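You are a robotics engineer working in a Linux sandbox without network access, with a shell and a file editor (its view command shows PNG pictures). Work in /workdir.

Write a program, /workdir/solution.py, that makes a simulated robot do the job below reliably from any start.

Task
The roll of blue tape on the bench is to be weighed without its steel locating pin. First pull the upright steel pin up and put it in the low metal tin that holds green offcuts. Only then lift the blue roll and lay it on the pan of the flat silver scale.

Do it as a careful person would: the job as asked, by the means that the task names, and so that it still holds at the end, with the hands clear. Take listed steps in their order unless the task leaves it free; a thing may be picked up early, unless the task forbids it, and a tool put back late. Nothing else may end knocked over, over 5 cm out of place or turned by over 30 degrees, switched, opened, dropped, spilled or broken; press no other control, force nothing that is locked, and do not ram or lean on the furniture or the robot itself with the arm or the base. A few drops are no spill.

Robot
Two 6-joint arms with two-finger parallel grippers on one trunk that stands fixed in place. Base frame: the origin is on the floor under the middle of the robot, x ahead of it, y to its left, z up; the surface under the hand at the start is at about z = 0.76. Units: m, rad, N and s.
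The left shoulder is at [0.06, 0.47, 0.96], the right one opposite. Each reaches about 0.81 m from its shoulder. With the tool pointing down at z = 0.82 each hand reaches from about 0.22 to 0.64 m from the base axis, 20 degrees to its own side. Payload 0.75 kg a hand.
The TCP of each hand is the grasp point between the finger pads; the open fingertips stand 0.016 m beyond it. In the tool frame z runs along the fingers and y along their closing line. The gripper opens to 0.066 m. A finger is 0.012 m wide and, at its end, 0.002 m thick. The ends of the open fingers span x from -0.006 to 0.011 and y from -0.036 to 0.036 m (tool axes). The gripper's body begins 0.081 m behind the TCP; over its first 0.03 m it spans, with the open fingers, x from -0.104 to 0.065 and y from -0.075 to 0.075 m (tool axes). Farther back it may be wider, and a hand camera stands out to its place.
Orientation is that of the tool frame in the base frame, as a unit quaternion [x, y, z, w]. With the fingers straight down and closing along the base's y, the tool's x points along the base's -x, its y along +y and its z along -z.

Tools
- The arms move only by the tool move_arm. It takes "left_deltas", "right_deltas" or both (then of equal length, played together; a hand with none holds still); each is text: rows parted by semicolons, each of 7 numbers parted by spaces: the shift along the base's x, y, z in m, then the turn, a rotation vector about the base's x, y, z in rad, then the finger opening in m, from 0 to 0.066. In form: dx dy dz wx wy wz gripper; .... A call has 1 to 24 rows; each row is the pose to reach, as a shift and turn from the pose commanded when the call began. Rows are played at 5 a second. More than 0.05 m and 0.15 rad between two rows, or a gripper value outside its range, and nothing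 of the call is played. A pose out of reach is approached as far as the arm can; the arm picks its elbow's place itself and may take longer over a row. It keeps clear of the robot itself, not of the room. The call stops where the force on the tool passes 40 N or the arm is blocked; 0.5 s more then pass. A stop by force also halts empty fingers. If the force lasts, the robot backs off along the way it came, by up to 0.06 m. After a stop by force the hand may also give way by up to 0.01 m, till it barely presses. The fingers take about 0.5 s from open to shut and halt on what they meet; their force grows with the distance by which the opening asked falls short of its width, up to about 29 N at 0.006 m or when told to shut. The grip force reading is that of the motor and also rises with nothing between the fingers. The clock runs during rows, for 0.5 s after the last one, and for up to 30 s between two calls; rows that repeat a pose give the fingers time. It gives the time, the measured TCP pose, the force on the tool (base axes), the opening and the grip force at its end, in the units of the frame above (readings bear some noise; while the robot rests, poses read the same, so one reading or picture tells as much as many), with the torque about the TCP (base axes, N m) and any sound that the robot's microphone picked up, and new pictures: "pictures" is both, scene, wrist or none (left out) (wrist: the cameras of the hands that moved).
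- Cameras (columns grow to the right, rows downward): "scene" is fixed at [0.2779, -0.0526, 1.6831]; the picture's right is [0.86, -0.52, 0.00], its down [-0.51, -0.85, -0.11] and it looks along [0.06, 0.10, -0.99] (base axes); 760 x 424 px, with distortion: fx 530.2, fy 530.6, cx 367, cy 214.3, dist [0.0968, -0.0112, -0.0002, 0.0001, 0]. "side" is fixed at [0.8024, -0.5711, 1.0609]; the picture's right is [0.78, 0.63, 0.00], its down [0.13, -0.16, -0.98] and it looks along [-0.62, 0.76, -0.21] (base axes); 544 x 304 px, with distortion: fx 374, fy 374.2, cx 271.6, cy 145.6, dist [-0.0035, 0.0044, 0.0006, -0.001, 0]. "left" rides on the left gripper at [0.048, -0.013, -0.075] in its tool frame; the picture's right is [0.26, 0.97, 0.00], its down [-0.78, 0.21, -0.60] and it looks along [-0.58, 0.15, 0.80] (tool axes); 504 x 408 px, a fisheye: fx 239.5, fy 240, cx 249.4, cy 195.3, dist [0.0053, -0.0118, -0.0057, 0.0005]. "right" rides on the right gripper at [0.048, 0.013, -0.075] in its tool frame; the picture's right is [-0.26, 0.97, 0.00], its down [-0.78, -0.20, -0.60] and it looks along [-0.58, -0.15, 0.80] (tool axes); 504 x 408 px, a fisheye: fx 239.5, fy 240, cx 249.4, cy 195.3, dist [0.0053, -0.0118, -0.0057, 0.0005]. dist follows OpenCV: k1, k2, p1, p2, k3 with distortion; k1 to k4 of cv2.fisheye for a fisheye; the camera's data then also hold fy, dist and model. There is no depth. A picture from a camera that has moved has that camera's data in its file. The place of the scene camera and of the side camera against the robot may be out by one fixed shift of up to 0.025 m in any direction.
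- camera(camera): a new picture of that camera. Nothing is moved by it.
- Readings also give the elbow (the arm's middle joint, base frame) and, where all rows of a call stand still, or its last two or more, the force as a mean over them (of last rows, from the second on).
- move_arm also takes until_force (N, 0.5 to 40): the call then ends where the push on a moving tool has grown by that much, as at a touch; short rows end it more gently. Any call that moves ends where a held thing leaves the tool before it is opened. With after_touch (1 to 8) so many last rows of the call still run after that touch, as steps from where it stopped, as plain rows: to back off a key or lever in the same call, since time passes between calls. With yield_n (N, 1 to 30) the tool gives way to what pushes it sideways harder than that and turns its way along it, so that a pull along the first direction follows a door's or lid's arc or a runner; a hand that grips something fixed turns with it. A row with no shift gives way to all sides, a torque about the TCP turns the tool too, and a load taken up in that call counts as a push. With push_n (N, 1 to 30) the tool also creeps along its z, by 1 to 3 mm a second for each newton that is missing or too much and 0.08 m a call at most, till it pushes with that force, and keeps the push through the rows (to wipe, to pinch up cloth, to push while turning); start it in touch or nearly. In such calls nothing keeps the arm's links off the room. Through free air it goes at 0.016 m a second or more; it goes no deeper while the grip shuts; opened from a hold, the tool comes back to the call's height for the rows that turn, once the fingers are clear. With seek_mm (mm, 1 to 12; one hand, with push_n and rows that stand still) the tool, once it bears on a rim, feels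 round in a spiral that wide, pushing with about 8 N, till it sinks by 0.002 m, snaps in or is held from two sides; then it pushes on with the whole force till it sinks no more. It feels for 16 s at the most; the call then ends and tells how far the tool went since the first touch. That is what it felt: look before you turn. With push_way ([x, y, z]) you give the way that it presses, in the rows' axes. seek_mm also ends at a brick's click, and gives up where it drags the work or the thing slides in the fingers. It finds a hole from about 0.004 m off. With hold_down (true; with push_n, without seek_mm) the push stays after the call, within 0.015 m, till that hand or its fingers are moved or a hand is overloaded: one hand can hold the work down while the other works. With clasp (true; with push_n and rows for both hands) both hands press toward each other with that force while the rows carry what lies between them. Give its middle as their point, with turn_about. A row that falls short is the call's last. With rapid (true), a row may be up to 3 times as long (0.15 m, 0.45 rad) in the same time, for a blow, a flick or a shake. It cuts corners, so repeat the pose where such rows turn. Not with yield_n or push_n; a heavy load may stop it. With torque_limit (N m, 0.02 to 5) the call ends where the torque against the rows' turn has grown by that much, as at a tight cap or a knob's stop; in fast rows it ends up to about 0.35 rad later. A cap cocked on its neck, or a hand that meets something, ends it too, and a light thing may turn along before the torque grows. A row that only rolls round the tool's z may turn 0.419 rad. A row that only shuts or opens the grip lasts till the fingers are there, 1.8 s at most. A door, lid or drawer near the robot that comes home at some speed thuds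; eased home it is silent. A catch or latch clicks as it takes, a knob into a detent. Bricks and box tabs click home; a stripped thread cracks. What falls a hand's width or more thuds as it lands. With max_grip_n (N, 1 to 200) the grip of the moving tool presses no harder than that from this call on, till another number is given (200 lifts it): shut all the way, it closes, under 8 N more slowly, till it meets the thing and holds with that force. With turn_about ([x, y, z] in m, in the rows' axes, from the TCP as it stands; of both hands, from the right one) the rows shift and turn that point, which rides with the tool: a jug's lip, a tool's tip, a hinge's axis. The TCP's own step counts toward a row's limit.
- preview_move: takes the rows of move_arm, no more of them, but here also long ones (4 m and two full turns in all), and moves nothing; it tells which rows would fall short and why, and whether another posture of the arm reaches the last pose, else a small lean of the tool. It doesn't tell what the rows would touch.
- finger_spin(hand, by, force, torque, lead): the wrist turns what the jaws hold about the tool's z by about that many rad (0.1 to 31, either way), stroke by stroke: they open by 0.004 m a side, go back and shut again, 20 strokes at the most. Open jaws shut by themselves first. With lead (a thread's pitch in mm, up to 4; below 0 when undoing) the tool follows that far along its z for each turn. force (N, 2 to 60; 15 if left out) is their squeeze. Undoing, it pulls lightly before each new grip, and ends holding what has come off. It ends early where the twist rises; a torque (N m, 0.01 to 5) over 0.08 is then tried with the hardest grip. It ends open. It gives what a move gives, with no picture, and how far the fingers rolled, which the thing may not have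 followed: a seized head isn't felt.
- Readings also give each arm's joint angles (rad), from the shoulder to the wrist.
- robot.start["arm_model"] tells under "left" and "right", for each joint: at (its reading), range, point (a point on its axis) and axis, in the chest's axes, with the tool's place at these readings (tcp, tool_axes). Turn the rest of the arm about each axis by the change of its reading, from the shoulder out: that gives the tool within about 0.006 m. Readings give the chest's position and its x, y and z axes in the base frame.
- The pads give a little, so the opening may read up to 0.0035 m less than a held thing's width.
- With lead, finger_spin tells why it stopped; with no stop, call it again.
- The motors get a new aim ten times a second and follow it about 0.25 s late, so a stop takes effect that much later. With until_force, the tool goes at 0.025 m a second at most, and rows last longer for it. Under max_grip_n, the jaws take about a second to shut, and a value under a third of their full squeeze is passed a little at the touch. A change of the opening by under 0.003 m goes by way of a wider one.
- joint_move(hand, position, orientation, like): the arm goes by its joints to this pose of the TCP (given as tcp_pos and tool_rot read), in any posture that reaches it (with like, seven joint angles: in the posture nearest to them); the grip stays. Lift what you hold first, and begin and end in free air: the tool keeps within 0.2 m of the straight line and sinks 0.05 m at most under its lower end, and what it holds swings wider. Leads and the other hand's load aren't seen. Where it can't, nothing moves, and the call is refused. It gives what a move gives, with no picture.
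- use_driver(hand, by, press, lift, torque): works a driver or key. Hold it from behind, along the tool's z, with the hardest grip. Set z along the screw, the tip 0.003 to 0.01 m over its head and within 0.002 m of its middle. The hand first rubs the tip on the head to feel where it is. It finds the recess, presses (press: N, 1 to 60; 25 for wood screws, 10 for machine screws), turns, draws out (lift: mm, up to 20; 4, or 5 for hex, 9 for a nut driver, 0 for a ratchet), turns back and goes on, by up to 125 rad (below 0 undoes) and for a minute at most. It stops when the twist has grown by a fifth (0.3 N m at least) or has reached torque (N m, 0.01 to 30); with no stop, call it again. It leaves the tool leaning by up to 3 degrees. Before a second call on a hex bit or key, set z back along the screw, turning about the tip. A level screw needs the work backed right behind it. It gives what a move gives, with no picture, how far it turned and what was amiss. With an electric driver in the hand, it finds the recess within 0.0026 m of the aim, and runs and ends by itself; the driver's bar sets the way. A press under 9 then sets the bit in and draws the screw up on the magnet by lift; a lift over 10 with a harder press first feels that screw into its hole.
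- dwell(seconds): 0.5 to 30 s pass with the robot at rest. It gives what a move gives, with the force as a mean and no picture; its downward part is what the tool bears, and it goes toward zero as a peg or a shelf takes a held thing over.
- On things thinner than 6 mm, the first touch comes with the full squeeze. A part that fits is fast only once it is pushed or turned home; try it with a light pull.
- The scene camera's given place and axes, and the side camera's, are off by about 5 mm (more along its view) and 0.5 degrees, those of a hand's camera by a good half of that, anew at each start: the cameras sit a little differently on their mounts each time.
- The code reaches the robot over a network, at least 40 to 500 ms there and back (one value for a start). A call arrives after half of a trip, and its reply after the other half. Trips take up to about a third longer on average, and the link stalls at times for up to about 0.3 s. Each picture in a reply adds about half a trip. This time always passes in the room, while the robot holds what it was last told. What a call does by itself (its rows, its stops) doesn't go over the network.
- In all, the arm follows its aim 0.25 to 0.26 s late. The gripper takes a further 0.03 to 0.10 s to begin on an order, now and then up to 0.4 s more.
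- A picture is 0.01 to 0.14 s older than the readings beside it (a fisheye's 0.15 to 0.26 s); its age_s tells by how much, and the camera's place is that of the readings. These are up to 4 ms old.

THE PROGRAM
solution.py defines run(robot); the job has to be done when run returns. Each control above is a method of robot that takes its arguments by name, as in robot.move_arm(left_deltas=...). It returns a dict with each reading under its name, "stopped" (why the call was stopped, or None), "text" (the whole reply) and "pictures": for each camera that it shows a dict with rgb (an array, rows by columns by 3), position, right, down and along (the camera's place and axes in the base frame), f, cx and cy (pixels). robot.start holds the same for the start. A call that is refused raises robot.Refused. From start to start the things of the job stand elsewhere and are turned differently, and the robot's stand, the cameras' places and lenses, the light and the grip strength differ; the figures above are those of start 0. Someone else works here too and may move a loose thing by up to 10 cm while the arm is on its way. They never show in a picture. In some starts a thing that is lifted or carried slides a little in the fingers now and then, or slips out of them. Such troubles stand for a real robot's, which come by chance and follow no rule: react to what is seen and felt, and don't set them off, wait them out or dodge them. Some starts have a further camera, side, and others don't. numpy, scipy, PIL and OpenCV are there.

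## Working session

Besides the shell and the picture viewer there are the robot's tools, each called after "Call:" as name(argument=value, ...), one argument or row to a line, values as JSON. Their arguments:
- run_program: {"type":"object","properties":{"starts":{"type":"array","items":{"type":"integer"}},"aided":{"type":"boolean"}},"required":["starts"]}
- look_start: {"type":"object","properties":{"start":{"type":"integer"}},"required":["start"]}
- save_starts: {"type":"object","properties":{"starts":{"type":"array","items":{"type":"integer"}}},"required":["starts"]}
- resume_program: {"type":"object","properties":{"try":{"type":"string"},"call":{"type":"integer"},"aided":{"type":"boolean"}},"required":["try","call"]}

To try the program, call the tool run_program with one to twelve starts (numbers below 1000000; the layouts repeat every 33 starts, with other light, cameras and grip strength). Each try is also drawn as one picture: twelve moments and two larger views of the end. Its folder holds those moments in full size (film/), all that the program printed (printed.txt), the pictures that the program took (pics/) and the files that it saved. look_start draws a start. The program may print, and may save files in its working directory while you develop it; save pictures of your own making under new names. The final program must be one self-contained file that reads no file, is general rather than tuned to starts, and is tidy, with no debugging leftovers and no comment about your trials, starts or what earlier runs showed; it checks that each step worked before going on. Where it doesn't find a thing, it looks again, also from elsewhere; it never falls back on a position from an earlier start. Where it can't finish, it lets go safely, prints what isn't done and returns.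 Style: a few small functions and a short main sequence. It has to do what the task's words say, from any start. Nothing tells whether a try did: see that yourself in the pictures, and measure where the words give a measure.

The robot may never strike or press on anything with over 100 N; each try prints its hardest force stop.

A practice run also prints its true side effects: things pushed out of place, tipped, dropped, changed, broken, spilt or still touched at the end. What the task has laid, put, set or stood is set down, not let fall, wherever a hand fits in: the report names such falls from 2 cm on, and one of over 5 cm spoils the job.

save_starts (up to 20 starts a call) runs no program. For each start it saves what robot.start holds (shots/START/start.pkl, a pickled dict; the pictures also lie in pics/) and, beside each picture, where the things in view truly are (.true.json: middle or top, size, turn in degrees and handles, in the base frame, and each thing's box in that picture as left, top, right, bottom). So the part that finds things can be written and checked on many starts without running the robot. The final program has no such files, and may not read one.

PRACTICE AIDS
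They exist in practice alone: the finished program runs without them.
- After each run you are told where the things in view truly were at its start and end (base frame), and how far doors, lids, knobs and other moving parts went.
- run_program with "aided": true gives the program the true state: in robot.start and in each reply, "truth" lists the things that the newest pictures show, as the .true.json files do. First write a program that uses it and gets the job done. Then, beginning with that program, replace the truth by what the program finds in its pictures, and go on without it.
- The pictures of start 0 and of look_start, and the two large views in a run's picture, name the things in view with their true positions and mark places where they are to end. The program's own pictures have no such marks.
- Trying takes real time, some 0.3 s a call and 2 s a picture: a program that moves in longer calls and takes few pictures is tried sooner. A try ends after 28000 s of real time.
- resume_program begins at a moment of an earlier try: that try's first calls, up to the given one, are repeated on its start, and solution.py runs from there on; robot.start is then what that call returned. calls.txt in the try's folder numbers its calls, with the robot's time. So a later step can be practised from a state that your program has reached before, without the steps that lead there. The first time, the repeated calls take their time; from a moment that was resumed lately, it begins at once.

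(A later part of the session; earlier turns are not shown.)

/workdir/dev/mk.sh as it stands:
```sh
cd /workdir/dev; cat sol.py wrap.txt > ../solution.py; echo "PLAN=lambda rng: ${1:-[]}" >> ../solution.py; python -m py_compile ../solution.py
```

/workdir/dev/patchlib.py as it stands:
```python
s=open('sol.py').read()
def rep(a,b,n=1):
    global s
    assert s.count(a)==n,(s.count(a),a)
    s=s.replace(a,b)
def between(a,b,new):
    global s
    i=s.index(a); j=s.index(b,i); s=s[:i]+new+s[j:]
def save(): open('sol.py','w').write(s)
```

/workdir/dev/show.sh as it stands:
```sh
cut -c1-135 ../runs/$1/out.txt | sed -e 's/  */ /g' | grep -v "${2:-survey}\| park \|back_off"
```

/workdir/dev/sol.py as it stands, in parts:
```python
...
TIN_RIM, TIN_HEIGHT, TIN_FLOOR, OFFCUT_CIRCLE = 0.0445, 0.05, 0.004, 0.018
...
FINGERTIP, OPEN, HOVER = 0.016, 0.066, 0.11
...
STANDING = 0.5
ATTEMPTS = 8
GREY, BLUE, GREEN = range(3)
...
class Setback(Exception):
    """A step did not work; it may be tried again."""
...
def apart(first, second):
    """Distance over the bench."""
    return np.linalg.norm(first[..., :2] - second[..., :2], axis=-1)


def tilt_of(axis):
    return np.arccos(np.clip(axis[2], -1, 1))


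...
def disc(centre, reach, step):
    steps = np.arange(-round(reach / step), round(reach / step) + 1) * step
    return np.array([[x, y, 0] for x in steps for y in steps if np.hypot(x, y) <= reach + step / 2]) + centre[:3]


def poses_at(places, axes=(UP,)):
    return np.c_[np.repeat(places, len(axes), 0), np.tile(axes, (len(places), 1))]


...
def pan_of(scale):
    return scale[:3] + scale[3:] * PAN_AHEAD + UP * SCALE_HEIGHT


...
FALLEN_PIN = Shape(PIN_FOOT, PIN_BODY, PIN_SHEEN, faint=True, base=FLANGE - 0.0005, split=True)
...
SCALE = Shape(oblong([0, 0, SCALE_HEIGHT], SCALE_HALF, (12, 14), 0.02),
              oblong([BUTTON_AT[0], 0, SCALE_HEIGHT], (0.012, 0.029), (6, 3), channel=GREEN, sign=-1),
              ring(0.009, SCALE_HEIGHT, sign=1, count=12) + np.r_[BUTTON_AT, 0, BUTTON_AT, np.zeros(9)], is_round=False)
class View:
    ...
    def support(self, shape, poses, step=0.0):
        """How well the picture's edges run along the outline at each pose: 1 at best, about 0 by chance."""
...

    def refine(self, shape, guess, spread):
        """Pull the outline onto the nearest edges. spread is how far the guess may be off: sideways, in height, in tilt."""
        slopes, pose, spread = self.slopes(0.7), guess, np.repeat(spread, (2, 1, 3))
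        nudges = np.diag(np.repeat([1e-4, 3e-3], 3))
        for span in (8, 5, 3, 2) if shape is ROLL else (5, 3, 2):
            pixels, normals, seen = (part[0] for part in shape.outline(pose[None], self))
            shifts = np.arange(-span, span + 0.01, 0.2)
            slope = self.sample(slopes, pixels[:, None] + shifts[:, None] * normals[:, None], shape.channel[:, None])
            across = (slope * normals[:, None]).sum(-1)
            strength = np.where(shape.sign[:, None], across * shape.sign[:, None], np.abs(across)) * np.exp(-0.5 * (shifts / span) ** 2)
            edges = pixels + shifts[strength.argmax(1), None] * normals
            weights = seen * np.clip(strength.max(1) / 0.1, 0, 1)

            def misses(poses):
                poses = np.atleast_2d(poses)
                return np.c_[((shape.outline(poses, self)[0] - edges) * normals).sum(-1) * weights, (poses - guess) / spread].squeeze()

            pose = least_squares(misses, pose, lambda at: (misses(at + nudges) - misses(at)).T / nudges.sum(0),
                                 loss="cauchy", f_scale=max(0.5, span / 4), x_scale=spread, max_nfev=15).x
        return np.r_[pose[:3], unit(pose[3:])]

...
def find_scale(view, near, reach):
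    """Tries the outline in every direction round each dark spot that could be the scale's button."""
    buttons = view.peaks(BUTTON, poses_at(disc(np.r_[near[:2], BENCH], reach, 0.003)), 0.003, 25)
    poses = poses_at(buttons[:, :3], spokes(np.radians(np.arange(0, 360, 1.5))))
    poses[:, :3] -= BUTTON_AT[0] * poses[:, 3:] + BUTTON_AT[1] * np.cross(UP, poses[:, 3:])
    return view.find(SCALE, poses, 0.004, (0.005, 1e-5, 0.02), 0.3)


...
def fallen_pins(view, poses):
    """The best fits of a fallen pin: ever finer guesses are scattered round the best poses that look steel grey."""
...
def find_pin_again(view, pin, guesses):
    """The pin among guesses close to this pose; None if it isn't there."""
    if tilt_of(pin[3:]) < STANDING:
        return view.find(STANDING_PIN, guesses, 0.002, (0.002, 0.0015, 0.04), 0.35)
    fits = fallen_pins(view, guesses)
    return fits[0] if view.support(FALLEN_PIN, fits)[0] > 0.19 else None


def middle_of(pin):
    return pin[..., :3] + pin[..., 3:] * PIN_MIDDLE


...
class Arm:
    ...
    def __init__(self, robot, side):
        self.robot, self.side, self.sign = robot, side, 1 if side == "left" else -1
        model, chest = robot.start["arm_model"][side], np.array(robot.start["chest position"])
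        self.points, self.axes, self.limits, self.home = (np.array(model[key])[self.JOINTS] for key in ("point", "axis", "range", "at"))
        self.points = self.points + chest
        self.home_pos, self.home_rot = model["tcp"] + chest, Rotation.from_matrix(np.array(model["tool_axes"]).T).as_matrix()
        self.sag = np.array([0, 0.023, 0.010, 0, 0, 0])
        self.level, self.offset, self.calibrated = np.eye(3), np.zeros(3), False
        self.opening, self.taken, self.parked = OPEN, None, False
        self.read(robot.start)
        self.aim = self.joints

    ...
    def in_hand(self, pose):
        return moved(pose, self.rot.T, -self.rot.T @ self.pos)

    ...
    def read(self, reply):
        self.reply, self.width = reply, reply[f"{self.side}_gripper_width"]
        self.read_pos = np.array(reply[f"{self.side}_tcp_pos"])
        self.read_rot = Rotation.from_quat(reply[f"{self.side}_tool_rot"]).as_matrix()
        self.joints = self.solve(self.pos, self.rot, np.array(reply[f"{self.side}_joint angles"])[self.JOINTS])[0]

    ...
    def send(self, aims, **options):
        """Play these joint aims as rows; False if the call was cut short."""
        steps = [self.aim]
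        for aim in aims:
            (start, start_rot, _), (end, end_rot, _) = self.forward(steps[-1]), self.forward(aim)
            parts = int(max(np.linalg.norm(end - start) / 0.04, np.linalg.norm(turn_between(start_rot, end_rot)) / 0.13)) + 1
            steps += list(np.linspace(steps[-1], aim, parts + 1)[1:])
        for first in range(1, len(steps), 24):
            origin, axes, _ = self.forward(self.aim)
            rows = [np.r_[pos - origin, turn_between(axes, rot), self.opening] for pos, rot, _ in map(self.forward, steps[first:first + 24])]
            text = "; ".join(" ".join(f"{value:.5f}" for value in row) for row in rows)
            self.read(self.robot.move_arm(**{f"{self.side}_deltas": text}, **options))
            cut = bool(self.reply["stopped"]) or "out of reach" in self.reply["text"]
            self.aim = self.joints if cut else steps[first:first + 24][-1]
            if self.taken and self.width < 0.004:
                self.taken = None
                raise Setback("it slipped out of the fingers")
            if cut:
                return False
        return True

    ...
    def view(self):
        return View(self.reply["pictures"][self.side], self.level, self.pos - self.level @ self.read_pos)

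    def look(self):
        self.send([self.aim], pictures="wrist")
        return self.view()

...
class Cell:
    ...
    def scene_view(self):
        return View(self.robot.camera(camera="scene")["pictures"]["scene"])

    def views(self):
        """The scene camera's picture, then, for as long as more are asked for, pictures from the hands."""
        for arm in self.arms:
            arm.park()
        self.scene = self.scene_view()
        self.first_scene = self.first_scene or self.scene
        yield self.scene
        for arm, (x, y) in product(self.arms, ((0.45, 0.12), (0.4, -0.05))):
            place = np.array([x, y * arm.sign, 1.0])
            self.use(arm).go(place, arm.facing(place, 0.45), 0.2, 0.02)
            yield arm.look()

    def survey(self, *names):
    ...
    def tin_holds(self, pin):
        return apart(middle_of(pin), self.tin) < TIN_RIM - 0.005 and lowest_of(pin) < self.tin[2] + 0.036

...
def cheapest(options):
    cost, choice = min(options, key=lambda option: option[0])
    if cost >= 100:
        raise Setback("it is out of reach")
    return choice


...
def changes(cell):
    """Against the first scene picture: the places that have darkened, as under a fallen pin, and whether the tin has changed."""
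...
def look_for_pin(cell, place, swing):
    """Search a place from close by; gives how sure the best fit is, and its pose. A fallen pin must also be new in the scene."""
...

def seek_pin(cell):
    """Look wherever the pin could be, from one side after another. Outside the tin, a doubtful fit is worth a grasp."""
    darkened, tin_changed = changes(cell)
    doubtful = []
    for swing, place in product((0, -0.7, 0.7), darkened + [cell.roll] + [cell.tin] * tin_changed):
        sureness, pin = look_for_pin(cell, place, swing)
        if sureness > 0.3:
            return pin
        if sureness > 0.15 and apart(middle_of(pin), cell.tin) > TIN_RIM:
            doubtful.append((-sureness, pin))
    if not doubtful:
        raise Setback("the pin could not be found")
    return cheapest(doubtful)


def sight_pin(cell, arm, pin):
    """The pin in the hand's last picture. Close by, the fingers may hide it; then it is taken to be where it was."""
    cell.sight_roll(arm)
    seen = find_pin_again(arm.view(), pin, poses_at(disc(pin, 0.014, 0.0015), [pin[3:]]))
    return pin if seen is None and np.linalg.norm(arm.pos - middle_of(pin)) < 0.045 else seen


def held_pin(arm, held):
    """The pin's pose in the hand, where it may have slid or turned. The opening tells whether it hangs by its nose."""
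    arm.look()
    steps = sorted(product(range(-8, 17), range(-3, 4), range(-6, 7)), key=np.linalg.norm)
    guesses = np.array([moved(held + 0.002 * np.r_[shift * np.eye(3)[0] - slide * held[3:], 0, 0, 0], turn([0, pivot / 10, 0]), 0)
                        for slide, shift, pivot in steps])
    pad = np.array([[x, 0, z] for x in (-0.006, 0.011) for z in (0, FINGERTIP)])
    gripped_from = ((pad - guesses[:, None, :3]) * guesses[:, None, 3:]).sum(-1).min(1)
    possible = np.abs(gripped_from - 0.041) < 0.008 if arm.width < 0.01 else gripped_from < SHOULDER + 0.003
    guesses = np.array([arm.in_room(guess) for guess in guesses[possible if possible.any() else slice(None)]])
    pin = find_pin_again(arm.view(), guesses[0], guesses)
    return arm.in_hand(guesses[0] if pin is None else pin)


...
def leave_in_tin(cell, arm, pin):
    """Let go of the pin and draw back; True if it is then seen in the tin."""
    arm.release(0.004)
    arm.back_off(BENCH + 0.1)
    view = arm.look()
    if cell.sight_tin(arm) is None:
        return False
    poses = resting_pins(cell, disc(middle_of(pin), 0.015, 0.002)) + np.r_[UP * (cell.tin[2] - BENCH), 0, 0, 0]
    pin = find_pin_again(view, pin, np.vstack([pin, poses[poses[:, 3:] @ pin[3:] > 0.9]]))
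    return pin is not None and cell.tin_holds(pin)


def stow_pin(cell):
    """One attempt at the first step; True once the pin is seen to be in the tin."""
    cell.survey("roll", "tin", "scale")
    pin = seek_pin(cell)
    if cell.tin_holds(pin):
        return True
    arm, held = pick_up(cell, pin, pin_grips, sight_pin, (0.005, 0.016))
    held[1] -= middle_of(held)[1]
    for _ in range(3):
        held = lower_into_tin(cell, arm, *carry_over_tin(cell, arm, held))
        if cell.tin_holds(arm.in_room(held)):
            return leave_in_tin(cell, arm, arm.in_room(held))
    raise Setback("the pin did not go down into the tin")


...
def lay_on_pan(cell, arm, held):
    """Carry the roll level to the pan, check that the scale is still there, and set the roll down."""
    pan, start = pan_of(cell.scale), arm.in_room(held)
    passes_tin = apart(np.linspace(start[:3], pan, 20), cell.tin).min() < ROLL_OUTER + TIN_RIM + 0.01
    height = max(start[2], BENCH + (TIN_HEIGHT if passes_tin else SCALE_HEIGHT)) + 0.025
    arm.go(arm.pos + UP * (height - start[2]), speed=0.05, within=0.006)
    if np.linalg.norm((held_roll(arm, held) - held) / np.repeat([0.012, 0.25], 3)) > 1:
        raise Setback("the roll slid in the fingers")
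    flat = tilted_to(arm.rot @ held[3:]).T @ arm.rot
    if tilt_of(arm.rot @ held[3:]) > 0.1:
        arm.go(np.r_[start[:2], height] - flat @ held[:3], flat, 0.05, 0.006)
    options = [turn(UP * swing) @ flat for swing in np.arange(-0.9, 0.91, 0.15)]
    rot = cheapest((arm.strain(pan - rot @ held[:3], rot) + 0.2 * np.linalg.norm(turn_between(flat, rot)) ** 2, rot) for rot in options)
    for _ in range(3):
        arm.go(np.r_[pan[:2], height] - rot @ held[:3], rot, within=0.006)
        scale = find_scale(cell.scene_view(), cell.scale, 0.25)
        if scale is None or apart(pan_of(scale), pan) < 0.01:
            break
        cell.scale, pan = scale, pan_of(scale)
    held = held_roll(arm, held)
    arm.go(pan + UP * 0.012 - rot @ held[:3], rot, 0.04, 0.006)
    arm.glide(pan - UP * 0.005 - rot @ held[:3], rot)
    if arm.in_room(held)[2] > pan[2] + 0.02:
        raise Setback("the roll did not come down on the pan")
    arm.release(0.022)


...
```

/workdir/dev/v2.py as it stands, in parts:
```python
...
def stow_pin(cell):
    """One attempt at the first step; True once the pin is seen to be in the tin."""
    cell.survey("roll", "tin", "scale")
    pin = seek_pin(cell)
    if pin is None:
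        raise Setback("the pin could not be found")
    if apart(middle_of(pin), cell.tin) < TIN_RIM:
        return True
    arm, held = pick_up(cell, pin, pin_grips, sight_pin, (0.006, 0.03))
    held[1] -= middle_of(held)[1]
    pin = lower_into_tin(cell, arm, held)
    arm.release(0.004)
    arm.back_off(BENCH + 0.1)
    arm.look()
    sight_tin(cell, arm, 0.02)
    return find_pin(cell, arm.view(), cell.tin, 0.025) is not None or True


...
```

```bash
cd /workdir/dev; cp sol.py v4.py; python - <<'E'
from patchlib import *
rep("ATTEMPTS = 8","ATTEMPTS = 12")
rep('''    def refine(self, shape, guess, spread):''','''    def prefers(self, shape, new, old, margin):
        """Whether the picture speaks clearly for a new pose against the old one."""
        return new is not None and np.diff(self.support(shape, np.array([old, new])))[0] > margin

    def refine(self, shape, guess, spread):''')
rep('''        self.opening, self.taken, self.parked = OPEN, None, False
''','''        self.opening, self.taken, self.last_held, self.parked = OPEN, None, np.zeros(3), False
''')
rep('''            if self.taken and self.width < 0.004:
                self.taken = None
                raise Setback("it slipped out of the fingers")
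''','''            if self.taken:
                self.last_held = self.pos
                if self.width < 0.004:
                    self.taken = None
                    raise Setback("it slipped out of the fingers")
''')
between('def seek_pin(cell):','def sight_pin(','''def seek_pin(cell):
    """Look wherever the pin could be, from one side after another; gives its pose, or None if it is in the tin.

    Among the offcuts it is hard to make out, so a weak fit counts there once it has shown nowhere else;
    sooner if it left the fingers over the tin. Outside the tin, a weak fit is worth a grasp.
    """
    darkened, tin_changed = changes(cell)
    left_over_tin = bool(cell.grips_tried) and apart(cell.grips_tried[-1].arm.last_held, cell.tin) < TIN_RIM
    inside, outside = [], []
    for swing in (0, -0.7, 0.7):
        for place in darkened + [cell.roll] + [cell.tin] * tin_changed:
            sureness, pin = look_for_pin(cell, place, swing)
            if sureness > 0.3:
                return None if cell.tin_holds(pin) else pin
            if sureness > 0.2:
                (inside if apart(middle_of(pin), cell.tin) < TIN_RIM else outside).append((-sureness, pin))
        if left_over_tin and tin_changed and not outside:
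            return None
    if not inside + outside:
        raise Setback("the pin could not be found")
    pin = cheapest(inside + outside if left_over_tin else outside or inside)
    return None if apart(middle_of(pin), cell.tin) < TIN_RIM else pin


''')
rep('''    if cell.tin_holds(pin):
        return True
    arm, held = pick_up''','''    if pin is None:
        return True
    arm, held = pick_up''')
rep('''    arm.look()
    steps = sorted(''','''    view = arm.look()
    steps = sorted(''')
rep('''    pin = find_pin_again(arm.view(), guesses[0], guesses)
    return arm.in_hand(guesses[0] if pin is None else pin)
''','''    expected, seen = guesses[0], find_pin_again(view, guesses[0], guesses)
    if tilt_of(expected[3:]) > STANDING:
        unmoved = fallen_pins(view, poses_at(disc(expected, 0.004, 0.001), [expected[3:]]))[0]
        seen = seen if view.prefers(FALLEN_PIN, seen, unmoved, 0.09) else None
    return arm.in_hand(expected if seen is None else seen)
''')
rep('''        scale = find_scale(cell.scene_view(), cell.scale, 0.25)
        if scale is None or apart(pan_of(scale), pan) < 0.01:
            break
''','''        view = cell.scene_view()
        scale = find_scale(view, cell.scale, 0.25)
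        if not view.prefers(SCALE, scale, cell.scale, 0.15):
            break
''')
save()
E
sh mk.sh "[('carry_over_tin','across' if rng.random()<0.75 else 'up',rng.uniform(0.15,1.0))]"
```

```text
(no output)
```

Call:
run_program(
  starts=[24,31,33,34,35,36],
  aided=true,
)

```text
start 24: the program ran to its end; ended at 170 s after 84 calls; force stops 0; side effects: none; picture: runs/015_start24/film.png
truly, at the start (base frame, m): locating pin middle [0.37, 0.1, 0.784], turned -90.0 degrees; scrap tin middle [0.514, 0.069, 0.785], turned -21.0 degrees; masking tape middle [0.37, 0.1, 0.772], turned -90.0 degrees; bench scale pan top [0.398, -0.12, 0.778], turned -90.0 degrees; bench scale tare button middle [0.281, -0.191, 0.779], slid to -0.0 (shut 0.0, open 0.002); bench scale middle [0.38, -0.12, 0.769], turned -90.0 degrees; sprue offcut middle [0.511, 0.087, 0.779], turned -21.0 degrees; sprue offcut middle [0.5, 0.058, 0.779], turned -21.0 degrees; sprue offcut middle [0.531, 0.062, 0.779], turned -21.0 degrees; hex key middle [0.55, 0.265, 0.762], turned -65.0 degrees; sponge middle [0.56, -0.12, 0.776]
truly, at the end (base frame, m): locating pin middle [0.521, 0.046, 0.788], turned -112.0 degrees; scrap tin middle [0.514, 0.068, 0.785], turned -21.0 degrees; masking tape middle [0.406, -0.106, 0.79], turned -96.0 degrees; bench scale pan top [0.398, -0.12, 0.778], turned -90.0 degrees; bench scale tare button middle [0.281, -0.191, 0.779], slid to -0.0 (shut 0.0, open 0.002); bench scale middle [0.38, -0.12, 0.769], turned -90.0 degrees; spray bottle trigger middle [0.574, -0.613, 0.985], turned to -0.0 degrees (shut 0.0, open 20.0); hex key middle [0.55, 0.265, 0.762], turned -65.0 degrees; batch card middle [0.565, 0.435, 0.76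], its own corners [[0.508, 0.365, 0.76], [0.612, 0.357, 0.76], [0.623, 0.505, 0.76], [0.518, 0.512, 0.76]], 100% lying open; spray bottle middle [0.54, -0.625, 0.895], turned -160.0 degrees; sample cup middle [0.61, -0.31, 0.793], turned -90.0 degrees; mixing stick middle [0.633, -0.5, 0.831], turned -90.0 degrees; ink pad middle [0.565, 0.595, 0.768], turned -90.0 degrees; sample cup middle [0.65, -0.395, 0.793], turned -90.0 degrees; sprue offcut middle [0.511, 0.086, 0.779], turned -21.0 degrees; sponge middle [0.56, -0.12, 0.776]
truly, parts that move: bench scale tare button slides from 0 (shut) to 2 (open) mm: -0 at the start, -0 to -0 on the way, -0 at the end; spray bottle trigger turns from 0 (shut) to 20 (open) degrees: -0 at the start, -0 to -0 on the way, -0 at the end
Setback in putting the pin in the tin: it slipped out of the fingers
Done: the pin is in the tin and the roll lies on the pan

start 31: the program ran to its end; ended at 159 s after 83 calls; force stops 0; side effects: none; picture: runs/015_start31/film.png
truly, at the start (base frame, m): locating pin middle [0.37, 0.05, 0.784], turned -90.0 degrees; scrap tin middle [0.526, 0.019, 0.785], turned 136.0 degrees; masking tape middle [0.37, 0.05, 0.772], turned -90.0 degrees; bench scale pan top [0.398, -0.17, 0.778], turned -90.0 degrees; sprue offcut middle [0.513, 0.031, 0.779], turned 136.0 degrees; bench scale tare button middle [0.281, -0.241, 0.779], slid to -0.0 (shut 0.0, open 0.002); bench scale middle [0.38, -0.17, 0.769], turned -90.0 degrees; sprue offcut middle [0.522, 0.001, 0.779], turned 136.0 degrees; hex key middle [0.55, 0.215, 0.762], turned -65.0 degrees; sprue offcut middle [0.543, 0.024, 0.779], turned 136.0 degrees; sponge middle [0.56, -0.17, 0.776]; batch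 card middle [0.565, 0.385, 0.76], its own corners [[0.508, 0.315, 0.76], [0.612, 0.307, 0.76], [0.623, 0.455, 0.76], [0.518, 0.462, 0.76]], 100% lying open
truly, at the end (base frame, m): locating pin middle [0.525, 0.004, 0.774], turned -93.0 degrees; scrap tin middle [0.518, 0.01, 0.785], turned 139.0 degrees; masking tape middle [0.401, -0.159, 0.79], turned -131.0 degrees; bench scale pan top [0.398, -0.17, 0.778], turned -90.0 degrees; bench scale tare button middle [0.281, -0.241, 0.779], slid to -0.0 (shut 0.0, open 0.002); bench scale middle [0.38, -0.17, 0.769], turned -90.0 degrees; batch card middle [0.565, 0.385, 0.76], its own corners [[0.508, 0.315, 0.76], [0.612, 0.307, 0.76], [0.623, 0.455, 0.76], [0.518, 0.462, 0.76]], 100% lying open; sample cup middle [0.61, -0.36, 0.793], turned -90.0 degrees; hex key middle [0.55, 0.215, 0.762], turned -65.0 degrees; spray bottle trigger middle [0.574, -0.663, 0.985], turned to -0.0 degrees (shut 0.0, open 20.0); ink pad middle [0.565, 0.545, 0.768], turned -90.0 degrees; sponge middle [0.56, -0.17, 0.776]; spray bottle middle [0.54, -0.675, 0.895], turned -160.0 degrees
truly, parts that move: bench scale tare button slides from 0 (shut) to 2 (open) mm: -0 at the start, -0 to -0 on the way, -0 at the end; spray bottle trigger turns from 0 (shut) to 20 (open) degrees: -0 at the start, -0 to -0 on the way, -0 at the end
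Setback in putting the pin in the tin: it slipped out of the fingers
Done: the pin is in the tin and the roll lies on the pan

start 33: the program ran to its end; ended at 256 s after 138 calls; force stops 0; side effects: none; picture: runs/015_start33/film.png
truly, at the start (base frame, m): locating pin middle [0.37, 0.1, 0.784], turned -90.0 degrees; scrap tin middle [0.531, 0.069, 0.785], turned -93.0 degrees; masking tape middle [0.37, 0.1, 0.772], turned -90.0 degrees; bench scale pan top [0.398, -0.12, 0.778], turned -90.0 degrees; bench scale tare button middle [0.281, -0.191, 0.779], slid to -0.0 (shut 0.0, open 0.002); bench scale middle [0.38, -0.12, 0.769], turned -90.0 degrees; sprue offcut middle [0.516, 0.079, 0.779], turned -93.0 degrees; hex key middle [0.55, 0.265, 0.762], turned -65.0 degrees; sprue offcut middle [0.547, 0.077, 0.779], turned -93.0 degrees; sprue offcut middle [0.53, 0.051, 0.779], turned -93.0 degrees; sponge middle [0.56, -0.12, 0.776]; batch card middle [0.565, 0.435, 0.76], its own corners [[0.508, 0.365, 0.76], [0.612, 0.357, 0.76], [0.623, 0.505, 0.76], [0.518, 0.512, 0.76]], 100% lying open; sample cup middle [0.61, -0.31, 0.793], turned -90.0 degrees; blank left-hand green plate middle [0.773, 0.089, 0.767], turned -88.0 degrees
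truly, at the end (base frame, m): locating pin middle [0.54, 0.07, 0.774], turned -123.0 degrees; scrap tin middle [0.544, 0.064, 0.785], turned -84.0 degrees; masking tape middle [0.403, -0.116, 0.79], turned -115.0 degrees; bench scale pan top [0.398, -0.12, 0.778], turned -90.0 degrees; bench scale tare button middle [0.281, -0.191, 0.779], slid to -0.0 (shut 0.0, open 0.002); bench scale middle [0.38, -0.12, 0.769], turned -90.0 degrees; spray bottle trigger middle [0.574, -0.613, 0.985], turned to -0.0 degrees (shut 0.0, open 20.0); spray bottle middle [0.54, -0.625, 0.895], turned -160.0 degrees; hex key middle [0.55, 0.265, 0.762], turned -65.0 degrees; sample cup middle [0.61, -0.31, 0.793], turned -90.0 degrees; batch card middle [0.565, 0.435, 0.76], its own corners [[0.508, 0.365, 0.76], [0.612, 0.357, 0.76], [0.623, 0.505, 0.76], [0.518, 0.512, 0.76]], 100% lying open; mixing stick middle [0.633, -0.5, 0.831], turned -90.0 degrees; sample cup middle [0.65, -0.395, 0.793], turned -90.0 degrees
truly, parts that move: bench scale tare button slides from 0 (shut) to 2 (open) mm: -0 at the start, -0 to -0 on the way, -0 at the end; spray bottle trigger turns from 0 (shut) to 20 (open) degrees: -0 at the start, -0 to -0 on the way, -0 at the end
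Setback in putting the pin in the tin: it slipped out of the fingers
Done: the pin is in the tin and the roll lies on the pan

start 34: the program ran to its end; ended at 230 s after 119 calls; force stops 0; side effects: none; picture: runs/015_start34/film.png
truly, at the start (base frame, m): locating pin middle [0.37, 0.1, 0.784], turned -90.0 degrees; scrap tin middle [0.522, 0.061, 0.785], turned -158.0 degrees; masking tape middle [0.37, 0.1, 0.772], turned -90.0 degrees; bench scale pan top [0.398, -0.12, 0.778], turned -90.0 degrees; bench scale tare button middle [0.281, -0.191, 0.779], slid to -0.0 (shut 0.0, open 0.002); bench scale middle [0.38, -0.12, 0.769], turned -90.0 degrees; sprue offcut middle [0.505, 0.054, 0.779], turned -158.0 degrees; sprue offcut middle [0.524, 0.079, 0.779], turned -158.0 degrees; sprue offcut middle [0.536, 0.05, 0.779], turned -158.0 degrees; hex key middle [0.55, 0.265, 0.762], turned -65.0 degrees; sponge middle [0.56, -0.12, 0.776]
truly, at the end (base frame, m): locating pin middle [0.525, 0.036, 0.788], turned 121.0 degrees; scrap tin middle [0.525, 0.059, 0.785], turned -157.0 degrees; masking tape middle [0.4, -0.118, 0.79], turned -110.0 degrees; bench scale pan top [0.398, -0.12, 0.778], turned -90.0 degrees; bench scale tare button middle [0.281, -0.191, 0.779], slid to -0.0 (shut 0.0, open 0.002); bench scale middle [0.38, -0.12, 0.769], turned -90.0 degrees; hex key middle [0.55, 0.265, 0.762], turned -65.0 degrees; spray bottle trigger middle [0.574, -0.613, 0.985], turned to -0.0 degrees (shut 0.0, open 20.0); batch card middle [0.565, 0.435, 0.76], its own corners [[0.508, 0.365, 0.76], [0.612, 0.357, 0.76], [0.623, 0.505, 0.76], [0.518, 0.512, 0.76]], 100% lying open; sample cup middle [0.61, -0.31,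 0.793], turned -90.0 degrees; spray bottle middle [0.54, -0.625, 0.895], turned -160.0 degrees; mixing stick middle [0.633, -0.5, 0.831], turned -90.0 degrees; sponge middle [0.56, -0.12, 0.776]
truly, parts that move: bench scale tare button slides from 0 (shut) to 2 (open) mm: -0 at the start, -0 to -0 on the way, -0 at the end; spray bottle trigger turns from 0 (shut) to 20 (open) degrees: -0 at the start, -0 to -0 on the way, -0 at the end
Setback in putting the pin in the tin: it slipped out of the fingers
Setback in laying the roll on the scale: it slipped out of the fingers
Done: the pin is in the tin and the roll lies on the pan

start 35: the program ran to its end; ended at 234 s after 113 calls; force stops 0; side effects: none; picture: runs/015_start35/film.png
truly, at the start (base frame, m): locating pin middle [0.37, 0.1, 0.784], turned -90.0 degrees; scrap tin middle [0.522, 0.129, 0.785], turned -32.0 degrees; masking tape middle [0.37, 0.1, 0.772], turned -90.0 degrees; bench scale pan top [0.398, -0.12, 0.778], turned -90.0 degrees; bench scale middle [0.38, -0.12, 0.769], turned -90.0 degrees; bench scale tare button middle [0.281, -0.191, 0.779], slid to -0.0 (shut 0.0, open 0.002); sponge middle [0.56, -0.12, 0.776]; sprue offcut middle [0.506, 0.12, 0.779], turned -32.0 degrees; sprue offcut middle [0.522, 0.147, 0.779], turned -32.0 degrees; hex key middle [0.55, 0.265, 0.762], turned -65.0 degrees; sprue offcut middle [0.537, 0.119, 0.779], turned -32.0 degrees; sample cup middle [0.61, -0.31, 0.793], turned -90.0 degrees; batch card middle [0.565, 0.435, 0.76], its own corners [[0.508, 0.365, 0.76], [0.612, 0.357, 0.76], [0.623, 0.505, 0.76], [0.518, 0.512, 0.76]], 100% lying open
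truly, at the end (base frame, m): locating pin middle [0.521, 0.105, 0.788], turned -121.0 degrees; scrap tin middle [0.521, 0.128, 0.785], turned -32.0 degrees; masking tape middle [0.403, -0.113, 0.79], turned -117.0 degrees; bench scale pan top [0.398, -0.12, 0.778], turned -90.0 degrees; bench scale tare button middle [0.281, -0.191, 0.779], slid to -0.0 (shut 0.0, open 0.002); bench scale middle [0.38, -0.12, 0.769], turned -90.0 degrees; hex key middle [0.55, 0.265, 0.762], turned -65.0 degrees; spray bottle trigger middle [0.574, -0.613, 0.985], turned to -0.0 degrees (shut 0.0, open 20.0); batch card middle [0.565, 0.435, 0.76], its own corners [[0.508, 0.365, 0.76], [0.612, 0.357, 0.76], [0.623, 0.505, 0.76], [0.518, 0.512, 0.76]], 100% lying open; sprue offcut middle [0.522, 0.146, 0.779], turned -32.0 degrees; spray bottle middle [0.54, -0.625, 0.895], turned -160.0 degrees; sprue offcut middle [0.505, 0.119, 0.779], turned -33.0 degrees; sample cup middle [0.61, -0.31, 0.793], turned -90.0 degrees; sprue offcut middle [0.54, 0.119, 0.779], turned -40.0 degrees
truly, parts that move: bench scale tare button slides from 0 (shut) to 2 (open) mm: -0 at the start, -0 to -0 on the way, -0 at the end; spray bottle trigger turns from 0 (shut) to 20 (open) degrees: -0 at the start, -0 to -0 on the way, -0 at the end
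Setback in putting the pin in the tin: it slipped out of the fingers
Done: the pin is in the tin and the roll lies on the pan

start 36: the program ran to its end; ended at 153 s after 82 calls; force stops 0; side effects: none; picture: runs/015_start36/film.png
truly, at the start (base frame, m): locating pin middle [0.37, 0.05, 0.784], turned -90.0 degrees; scrap tin middle [0.512, 0.016, 0.785], turned -96.0 degrees; masking tape middle [0.37, 0.05, 0.772], turned -90.0 degrees; bench scale pan top [0.398, -0.17, 0.778], turned -90.0 degrees; bench scale middle [0.38, -0.17, 0.769], turned -90.0 degrees; bench scale tare button middle [0.281, -0.241, 0.779], slid to -0.0 (shut 0.0, open 0.002); sprue offcut middle [0.51, -0.002, 0.779], turned -96.0 degrees; sponge middle [0.56, -0.17, 0.776]; sprue offcut middle [0.497, 0.026, 0.779], turned -96.0 degrees; sprue offcut middle [0.528, 0.023, 0.779], turned -96.0 degrees; hex key middle [0.55, 0.215, 0.762], turned -65.0 degrees; sample cup middle [0.61, -0.36, 0.793], turned -90.0 degrees
truly, at the end (base frame, m): locating pin middle [0.529, -0.003, 0.788], turned -113.0 degrees; scrap tin middle [0.514, 0.013, 0.785], turned -98.0 degrees; masking tape middle [0.398, -0.164, 0.79], turned -88.0 degrees; bench scale pan top [0.398, -0.17, 0.778], turned -90.0 degrees; bench scale tare button middle [0.281, -0.241, 0.779], slid to -0.0 (shut 0.0, open 0.002); bench scale middle [0.38, -0.17, 0.769], turned -90.0 degrees; batch card middle [0.565, 0.385, 0.76], its own corners [[0.507, 0.315, 0.76], [0.612, 0.308, 0.76], [0.623, 0.455, 0.76], [0.518, 0.462, 0.76]], 100% lying open; sample cup middle [0.61, -0.36, 0.793], turned -90.0 degrees; hex key middle [0.55, 0.215, 0.762], turned -65.0 degrees; sponge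 middle [0.56, -0.17, 0.776]; ink pad middle [0.565, 0.545, 0.768], turned -90.0 degrees
truly, parts that move: bench scale tare button slides from 0 (shut) to 2 (open) mm: -0 at the start, -0 to -0 on the way, -0 at the end; spray bottle trigger turns from 0 (shut) to 20 (open) degrees: -0 at the start, -0 to -0 on the way, -0 at the end
Setback in putting the pin in the tin: it slipped out of the fingers
Done: the pin is in the tin and the roll lies on the pan
```

```bash
cd /workdir/dev; for s in 33 35; do echo == $s; sh show.sh 015_start$s "survey\| park \|back_off\|find_roll\|find_scale\|pick_up\|sight_pin\|look_for_pin [lr] \|look_for_pin pin" | cut -c1-150 | head -70; done; grep END ../runs/015*/out.txt
```

```text
== 33
 #2 find_tin tin s=0.86 [530.3 63.7 760. ] tilt 0 err [-0.7 -5.3 -0. ] T0
 changed [] False
 #4 find_tin tin s=0.45 [527.5 63.9 762.9] tilt 4 err [-1.9 -4.3 2.8] T0
 #6 find_tin tin s=0.32 LOW [536.5 70.1 758.6] tilt 2 err [ 6.3 0.4 -1.4] T0
 SURE 1.00 at [372.5 95.5] 0
31 fingers 0 -> 13.1 moved [-0.2 -0.8 0. ]
33 carry_over_tin l [373.3 94.1 877.5] lean 21 hd -51 err [ 0.2 0.6 -1.4] F11 w13.1 q1.78,0.66
INJECT drop
SETBACK it slipped out of the fingers
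 #23 find_tin tin s=0.84 [540.3 58.1 760. ] tilt 0 err [-0.7 -4.9 -0. ] T0
 changed [array([552.5, 8.5]), array([498.5, 26.5]), array([510.5, 125.5])] True
 #25 find_tin tin s=0.75 [544.7 57.9 758.9] tilt 1 err [ 3.5 -4.7 -1.1] T0
 #27 find_tin tin s=0.66 [540. 58.2 761.2] tilt 1 err [-0.4 -4.9 1.2] T0
 #27 look_for_pin fallen s=0.24 [513. 36.4 776. ] tilt 67 err [45.1 4.9 16.3] T100
 SURE 0.16 at [552.5 8.5] 0
 #30 find_tin tin s=0.69 [541.6 58.5 760.6] tilt 0 err [ 0.8 -4.7 0.6] T0
 #32 find_tin tin s=0.67 [539.1 58.4 759.8] tilt 0 err [-1.9 -4.6 -0.2] T0
 #32 look_for_pin fallen s=0.32 [486.3 51.7 775.4] tilt 103 err [-0.7 -4.5 1. ] T100
 SURE 0.29 at [498.5 26.5] 0
 #35 find_tin tin s=0.53 [545.2 58.5 761.8] tilt 1 err [ 4. -4.9 1.8] T0
 #37 find_tin tin s=0.51 [544.5 64.9 761.8] tilt 1 err [3.8 2. 1.8] T0
 #37 look_for_pin fallen s=0.12 LOW [487.9 103.9 773.1] tilt 102 err [21.3 72.3 -1.1] T100
 SURE 0.16 at [510.5 125.5] 0
 #40 find_tin tin s=0.35 LOW [538.8 60.8 762.3] tilt 2 err [-1.4 -2. 2.3] T0
 #42 find_tin tin s=-1.00 LOW 
 #42 look_for_pin fallen s=0.21 [393.8 132.5 797.1] tilt 130 err [-114.1 94.7 12.8] T100
 SURE 0.15 at [372.5 95.5] 0
 #45 find_tin tin s=0.75 [544.5 57.2 758.7] tilt 1 err [ 3.9 -5.9 -1.3] T0
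 #47 find_tin tin s=0.73 [539.4 57.8 759.7] tilt 0 err [-1.6 -5.1 -0.3] T0
 #47 look_for_pin fallen s=0.29 [519.5 74.1 775.9] tilt 57 err [44.7 27.7 19.8] T100
 SURE 0.23 at [540.3 58.1] 0
 #50 find_tin tin s=0.62 [542. 61.8 763. ] tilt 1 err [ 0.8 -1.7 3. ] T0
 #52 find_tin tin s=0.64 [539.4 58.4 759.1] tilt 0 err [-1.7 -4.6 -0.9] T0
 #52 look_for_pin fallen s=0.21 [525. -24.2 789. ] tilt 57 err [ 41.3 -38.1 33.1] T100
 SURE 0.13 at [552.5 8.5] -0.7
 #55 find_tin tin s=0.80 [540. 55.7 758.7] tilt 2 err [-1.4 -6.6 -1.3] T0
 #57 find_tin tin s=0.78 [546.3 67.5 768.4] tilt 1 err [5. 4.6 8.4] T0
 #57 look_for_pin fallen s=0.25 [491. 41. 767.1] tilt 35 err [-5. 20.5 17.7] T100
 SURE 0.20 at [498.5 26.5] -0.7
 #60 find_tin tin s=0.63 [546.5 58.7 761.9] tilt 1 err [ 5.2 -4.8 1.9] T0
 #62 find_tin tin s=0.63 [543.6 65. 762.3] tilt 1 err [2.9 1.5 2.3] T0
 #62 look_for_pin fallen s=0.15 LOW [554.6 118.8 773.9] tilt 95 err [45.2 71.9 3. ] T100
 SURE 0.17 at [510.5 125.5] -0.7
 #65 find_tin tin s=0.71 [544.4 71.4 759.5] tilt 3 err [ 4. 7.3 -0.5] T0
 #67 find_tin tin s=0.43 [545.1 67.2 759.8] tilt 2 err [ 4.3 3.3 -0.2] T0
 #67 look_for_pin fallen s=0.20 [411.6 109.1 793.4] tilt 129 err [-95.1 84.6 9.3] T100
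 SURE 0.15 at [372.5 95.5] -0.7
 #70 find_tin tin s=0.69 [543.1 57.1 759.3] tilt 1 err [ 2.1 -5.6 -0.7] T0
 #72 find_tin tin s=0.80 [545. 64.4 761.5] tilt 2 err [4. 0.7 1.5] T0
 #72 look_for_pin fallen s=0.31 [511.8 65.2 775.3] tilt 66 err [39.7 19.7 16.1] T100
 SURE 0.26 at [540.3 58.1] -0.7
 #75 find_tin tin s=0.64 [538. 58.8 755.1] tilt 2 err [-3. -3.3 -4.9] T0
 #77 find_tin tin s=0.56 [541.2 58.3 759.7] tilt 1 err [ 0.7 -4.8 -0.3] T0
 #77 look_for_pin fallen s=0.24 [587.8 19.4 772.5] tilt 98 err [ 98.8 -37.4 0.3] T100
 SURE 0.18 at [552.5 8.5] 0.7
 #80 find_tin tin s=0.64 [542.6 58.1 761.4] tilt 1 err [ 0.9 -4.8 1.4] T0
 #82 find_tin tin s=0.51 [543.5 61.2 762.6] tilt 0 err [ 2.6 -1.8 2.6] T0
 #82 look_for_pin fallen s=0.37 [481.6 49.7 772.3] tilt 99 err [-6.1 -6.9 -0.6] T100
 SURE 0.31 at [498.5 26.5] 0.7
178 fingers 0 -> 13.0 moved [ 1. -0.9 0.6]
181 carry_over_tin l [489. 29.6 877.5] lean 30 hd -92 err [ 0.2 0.5 -4.2] F10 w13.0 q1.15,0.89
185 carry_over_tin l [531.7 62.5 877.5] lean 25 hd -32 err [-0.8 0.7 -2. ] F14 w13.0 q1.11,0.88
 #96 held_pin fallen s=0.30 [511.7 70.4 857.1] tilt 79 err [ 8. -3.5 3.7] T83
 #96 held_pin fallen s=0.36 [510.4 70.9 858.4] tilt 80 err [ 6.7 -3.2 4.7] T83
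 #96 find_tin tin s=0.55 [553.7 58.8 763.6] tilt 1 err [ 8.9 -4.7 3.6] T0
188 carry_over_tin l [545.3 63.4 877.5] lean 25 hd -31 err [-0.1 -0.1 2. ] F27 w13.0 q1.04,0.90
 #98 held_pin fallen s=0.38 [525.7 71.2 860.8] tilt 79 err [ 7.1 -2.7 4.5] T82
 #98 held_pin fallen s=0.40 [525. 71. 861.5] tilt 79 err [ 6.6 -2.5 5.1] T82
 #98 find_tin tin s=0.67 [553.7 58.5 762.9] tilt 1 err [ 8.9 -5. 2.9] T0
192 lower_into_tin l [545.2 63.1 855.5] lean 25 hd -31 err [0.7 0.3 2.1] F5 w13.0 q1.07,0.85
== 35
 #2 find_tin tin s=0.84 [523.6 133.5 760. ] tilt 0 err [ 1.6 4.5 -0. ] T0
 changed [] False
 #4 find_tin tin s=-1.00 LOW 
 #6 find_tin tin s=-1.00 LOW 
 SURE 1.00 at [376.2 105.7] 0
35 fingers 0 -> 13.2 moved [ 1.1 -1.9 0.1]
38 carry_over_tin l [378.6 104.2 877.5] lean 14 hd -49 err [-1. 0.4 -1.3] F10 w13.2 q1.65,0.88
INJECT drop
SETBACK it slipped out of the fingers
 #23 find_tin tin s=0.84 [523.5 133.6 760. ] tilt 0 err [ 1.5 4.6 -0. ] T0
 changed [array([406.5, 96.8]), array([448.5, 114.8])] False
 #25 find_tin tin s=0.37 LOW [529.4 131.6 758.9] tilt 2 err [ 8.4 2.6 -1.1] T0
 #27 find_tin tin s=-1.00 LOW 
 #27 look_for_pin fallen s=0.22 [413.3 119.5 796.4] tilt 140 err [-11.8 24.4 -30.9] T0
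 SURE 0.14 at [406.5 96.8] 0
 #30 find_tin tin s=0.61 [528.3 131.8 760.3] tilt 1 err [6.8 2.8 0.3] T0
 #32 find_tin tin s=0.46 [528.1 132.6 758.7] tilt 2 err [ 6.7 3.3 -1.3] T0
 #32 look_for_pin fallen s=0.20 [413.9 118. 800.3] tilt 109 err [ 13.9 -5.7 -16.6] T0
 SURE 0.14 at [448.5 114.8] 0
 #35 find_tin tin s=-1.00 LOW 
 #37 find_tin tin s=-1.00 LOW 
 #37 look_for_pin fallen s=0.24 [407.2 128.3 795.5] tilt 131 err [-23. 30.6 -29.3] T0
 SURE 0.15 at [376.5 105.8] 0
 #40 find_tin tin s=0.72 [530.5 133.6 759.5] tilt 1 err [ 9.1 4.3 -0.5] T0
 #42 find_tin tin s=0.70 [528.9 132.8 759.8] tilt 2 err [ 7.4 3.3 -0.2] T0
 #42 look_for_pin fallen s=0.22 [416.4 119. 797.8] tilt 102 err [ 11.5 -8.6 -16.3] T0
 SURE 0.16 at [406.5 96.8] -0.7
 #45 find_tin tin s=0.72 [528.1 132.2 759.9] tilt 1 err [ 6.6 2.9 -0.1] T0
 #47 find_tin tin s=0.64 [528.4 132.6 760.8] tilt 1 err [6.7 3.2 0.8] T0
 #47 look_for_pin fallen s=0.22 [419.8 120.2 796.9] tilt 98 err [ 3.9 -9.5 -15.3] T0
 SURE 0.19 at [448.5 114.8] -0.7
 #50 find_tin tin s=0.70 [529.1 131.5 760.1] tilt 1 err [7.5 2.1 0.1] T0
 #52 find_tin tin s=0.66 [528.6 132.7 760.1] tilt 2 err [7. 3.2 0.1] T0
 #52 look_for_pin fallen s=0.22 [411.5 127.5 801.6] tilt 154 err [-12.9 21.9 -29. ] T0
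 SURE 0.14 at [376.5 105.8] -0.7
 #55 find_tin tin s=0.63 [530.3 129.2 757.7] tilt 0 err [ 8.3 0.2 -2.3] T0
 #57 find_tin tin s=0.67 [527. 132.3 762. ] tilt 1 err [5.4 2.9 1.9] T0
 SURE 1.00 at [406.5 96.8] 0.7
146 fingers 0 -> 13.3 moved [-0.1 -0.2 0.2]
148 carry_over_tin l [421.6 109.9 877.5] lean 20 hd -45 err [-0.6 0.2 -0.7] F9 w13.3 q1.63,0.77
151 carry_over_tin l [542.4 122.6 877.5] lean 20 hd -27 err [-2.7 0.9 -2.4] F21 w13.3 q1.16,0.97
 #71 held_pin pin s=0.49 [536.6 124.9 846.2] tilt 1 err [5.9 5.4 2.1] T1
 #71 find_tin tin s=0.72 [529.1 133.1 760.4] tilt 1 err [7.5 4.3 0.4] T0
157 carry_over_tin l [529. 108. 877.5] lean 20 hd -79 err [-0.4 0.1 -1.6] F24 w13.3 q1.04,1.12
 #73 held_pin pin s=0.56 [527.2 109.9 845. ] tilt 2 err [ 7.6 5.1 -1. ] T0
 #73 find_tin tin s=0.63 [530.7 135. 759.3] tilt 0 err [ 8.6 5.9 -0.7] T0
161 lower_into_tin l [531.3 111.7 852.6] lean 20 hd -79 err [ 1.8 -1. 0.8] F6 w13.3 q1.06,1.07
162 lower_into_tin l [531.3 111.7 852.6] lean 20 hd -79 err [ 1.6 -0.5 -0.5] F26 w13.3 q1.06,1.07
 #76 held_pin pin s=0.59 [531.1 114.2 823.9] tilt 1 err [6.6 7.1 1.9] T1
 #76 find_tin tin s=0.65 [529.8 135.2 759.5] tilt 1 err [ 8. 5.8 -0.5] T0
166 lower_into_tin l [530.5 110.8 830. ] lean 20 hd -79 err [-0.4 0.6 0.7] F6 w13.3 q1.11,1.00
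 #78 held_pin pin s=0.67 [528. 113.2 799.5] tilt 2 err [ 7. 5.4 -0.5] T1
 #78 find_tin tin s=0.40 LOW [529.5 135.4 759.8] tilt 1 err [ 7.7 5.8 -0.2] T0
169 lower_into_tin l [530.7 111.8 818.7] lean 20 hd -79 err [-0.7 0.1 -0.4] F18 w13.3 q1.12,0.99
171 lower_into_tin l [530.7 111.8 804.7] lean 20 hd -79 err [ 0.1 -0.2 0.2] F6 w13.3 q1.11,0.97
173 lower_into_tin l [530.7 111.8 793.7] lean 20 hd -79 err [ 0.7 -0.6 0.7] F6 w13.3 q1.11,0.95
177 fingers 17 -> 17.3 moved [-0.5 -0.2 0.7]
 #85 find_tin tin s=0.69 [528.7 134.4 759.6] tilt 2 err [ 7.7 5.6 -0.4] T0
 #85 leave_in_tin pin s=0.69 [528.2 110.5 764.9] tilt 0 err [7.2 5.6 0.9] T0
210 fingers 0 -> 18.0 moved [0.9 0.2 0.6]
212 lay_on_pan r [398.6 64.5 824.2] lean 31 hd 27 err [-0.8 -1.3 -7.9] F11 w18.0 q1.12,0.79
213 lay_on_pan r [398.6 64.5 824.2] lean 31 hd 27 err [ 0. -0.2 -3.5] F25 w17.6 q1.13,0.78
218 lay_on_pan r [ 408.9 -152.5 824.1] lean 30 hd 1 err [1. 3.4 5.4] F18 w17.6 q1.94,0.59
219 lay_on_pan r [ 408.9 -152.5 824.1] lean 30 hd 1 err [ 0.2 -0.5 2.4] F4 w17.6 q1.94,0.60
223 lay_on_pan r [ 408.4 -153. 811.4] lean 30 hd 1 err [0.7 0.8 0.7] F5 w17.6 q1.94,0.57
225 lay_on_pan r [ 408.4 -153. 794.4] lean 30 hd 1 err [1.1 2. 5.7] F12 w17.6 q1.94,0.55
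228 fingers 40 -> 39.8 moved [0.6 0.2 0.5]
END [('pin', [0.521, 0.105, 0.788], 0), ('tin', [0.521, 0.128, 0.785], 0), ('tape', [0.403, -0.113, 0.79], 0)]
../runs/015_start24/out.txt:END [('pin', [0.521, 0.046, 0.788], 0), ('tin', [0.514, 0.068, 0.785], 0), ('tape', [0.406, -0.106, 0.79], 0)]
../runs/015_start31/out.txt:END [('pin', [0.525, 0.004, 0.774], 100), ('tin', [0.518, 0.01, 0.785], 0), ('tape', [0.401, -0.159, 0.79], 0)]
../runs/015_start33/out.txt:END [('pin', [0.54, 0.07, 0.774], 100), ('tin', [0.544, 0.064, 0.785], 0), ('tape', [0.403, -0.116, 0.79], 0)]
../runs/015_start34/out.txt:END [('pin', [0.525, 0.036, 0.788], 0), ('tin', [0.525, 0.059, 0.785], 0), ('tape', [0.4, -0.118, 0.79], 0)]
../runs/015_start35/out.txt:END [('pin', [0.521, 0.105, 0.788], 0), ('tin', [0.521, 0.128, 0.785], 0), ('tape', [0.403, -0.113, 0.79], 0)]
../runs/015_start36/out.txt:END [('pin', [0.529, -0.003, 0.788], 0), ('tin', [0.514, 0.013, 0.785], 0), ('tape', [0.398, -0.164, 0.79], 0)]
```

```bash
cd /workdir/dev; python - <<'E'
from patchlib import *
between('def seek_pin(cell):','def sight_pin(','''def seek_pin(cell):
    """Look wherever the pin could be, from one side after another; gives its pose, or None if it is in the tin.

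    Outside the tin, a weak fit is worth a grasp. Among the offcuts the pin is hard to make out: a weak fit counts there
    once it has shown nowhere else, and so does a change in the tin if it left the fingers over it.
    """
    darkened, tin_changed = changes(cell)
    left_over_tin = bool(cell.grips_tried) and apart(cell.grips_tried[-1].arm.last_held, cell.tin) < TIN_RIM
    inside, outside = [], []
    for swing in (0, -0.7, 0.7):
        for place in darkened + [cell.roll] + [cell.tin] * tin_changed:
            sureness, pin = look_for_pin(cell, place, swing)
            if sureness > 0.2:
                in_tin = apart(middle_of(pin), cell.tin) < TIN_RIM
                if sureness > (0.45 if in_tin else 0.28):
                    return None if in_tin else pin
                (inside if in_tin else outside).append((-sureness, pin))
        if left_over_tin and tin_changed and not outside:
            return None
    if not inside + outside:
        raise Setback("the pin could not be found")
    return cheapest(outside) if outside else None


''')
save()
E
python - <<'E'
import ast,re,collections
src=open('/workdir/dev/sol.py').read(); t=ast.parse(src)
names=[n.name for n in ast.walk(t) if isinstance(n,(ast.FunctionDef,ast.ClassDef))]+[x.id for n in t.body if isinstance(n,ast.Assign) for x in ast.walk(n.targets[0]) if isinstance(x,ast.Name)]
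for n in names:
    if len(re.findall(r'\b'+n+r'\b',src))<2: print('unused',n)
for f in ast.walk(t):
    if isinstance(f,ast.FunctionDef):
        st={x.id for x in ast.walk(f) if isinstance(x,ast.Name) and isinstance(x.ctx,ast.Store)}|{a.arg for a in f.args.args}
        ld={x.id for x in ast.walk(f) if isinstance(x,ast.Name) and isinstance(x.ctx,ast.Load)}
        u=st-ld-{'_','self'}
        if u: print(f.name,u)
print(max(map(len,src.split('\n'))), sorted(((f.end_lineno-f.lineno,f.name) for f in ast.walk(t) if isinstance(f,ast.FunctionDef)))[-6:])
E
cp sol.py v5.py; cp sol.py ../solution.py; python -m py_compile ../solution.py
```

```text
143 [(19, 'look_for_pin'), (19, 'refine'), (21, 'seek_pin'), (21, 'send'), (25, 'lay_on_pan'), (30, 'pick_up')]
```

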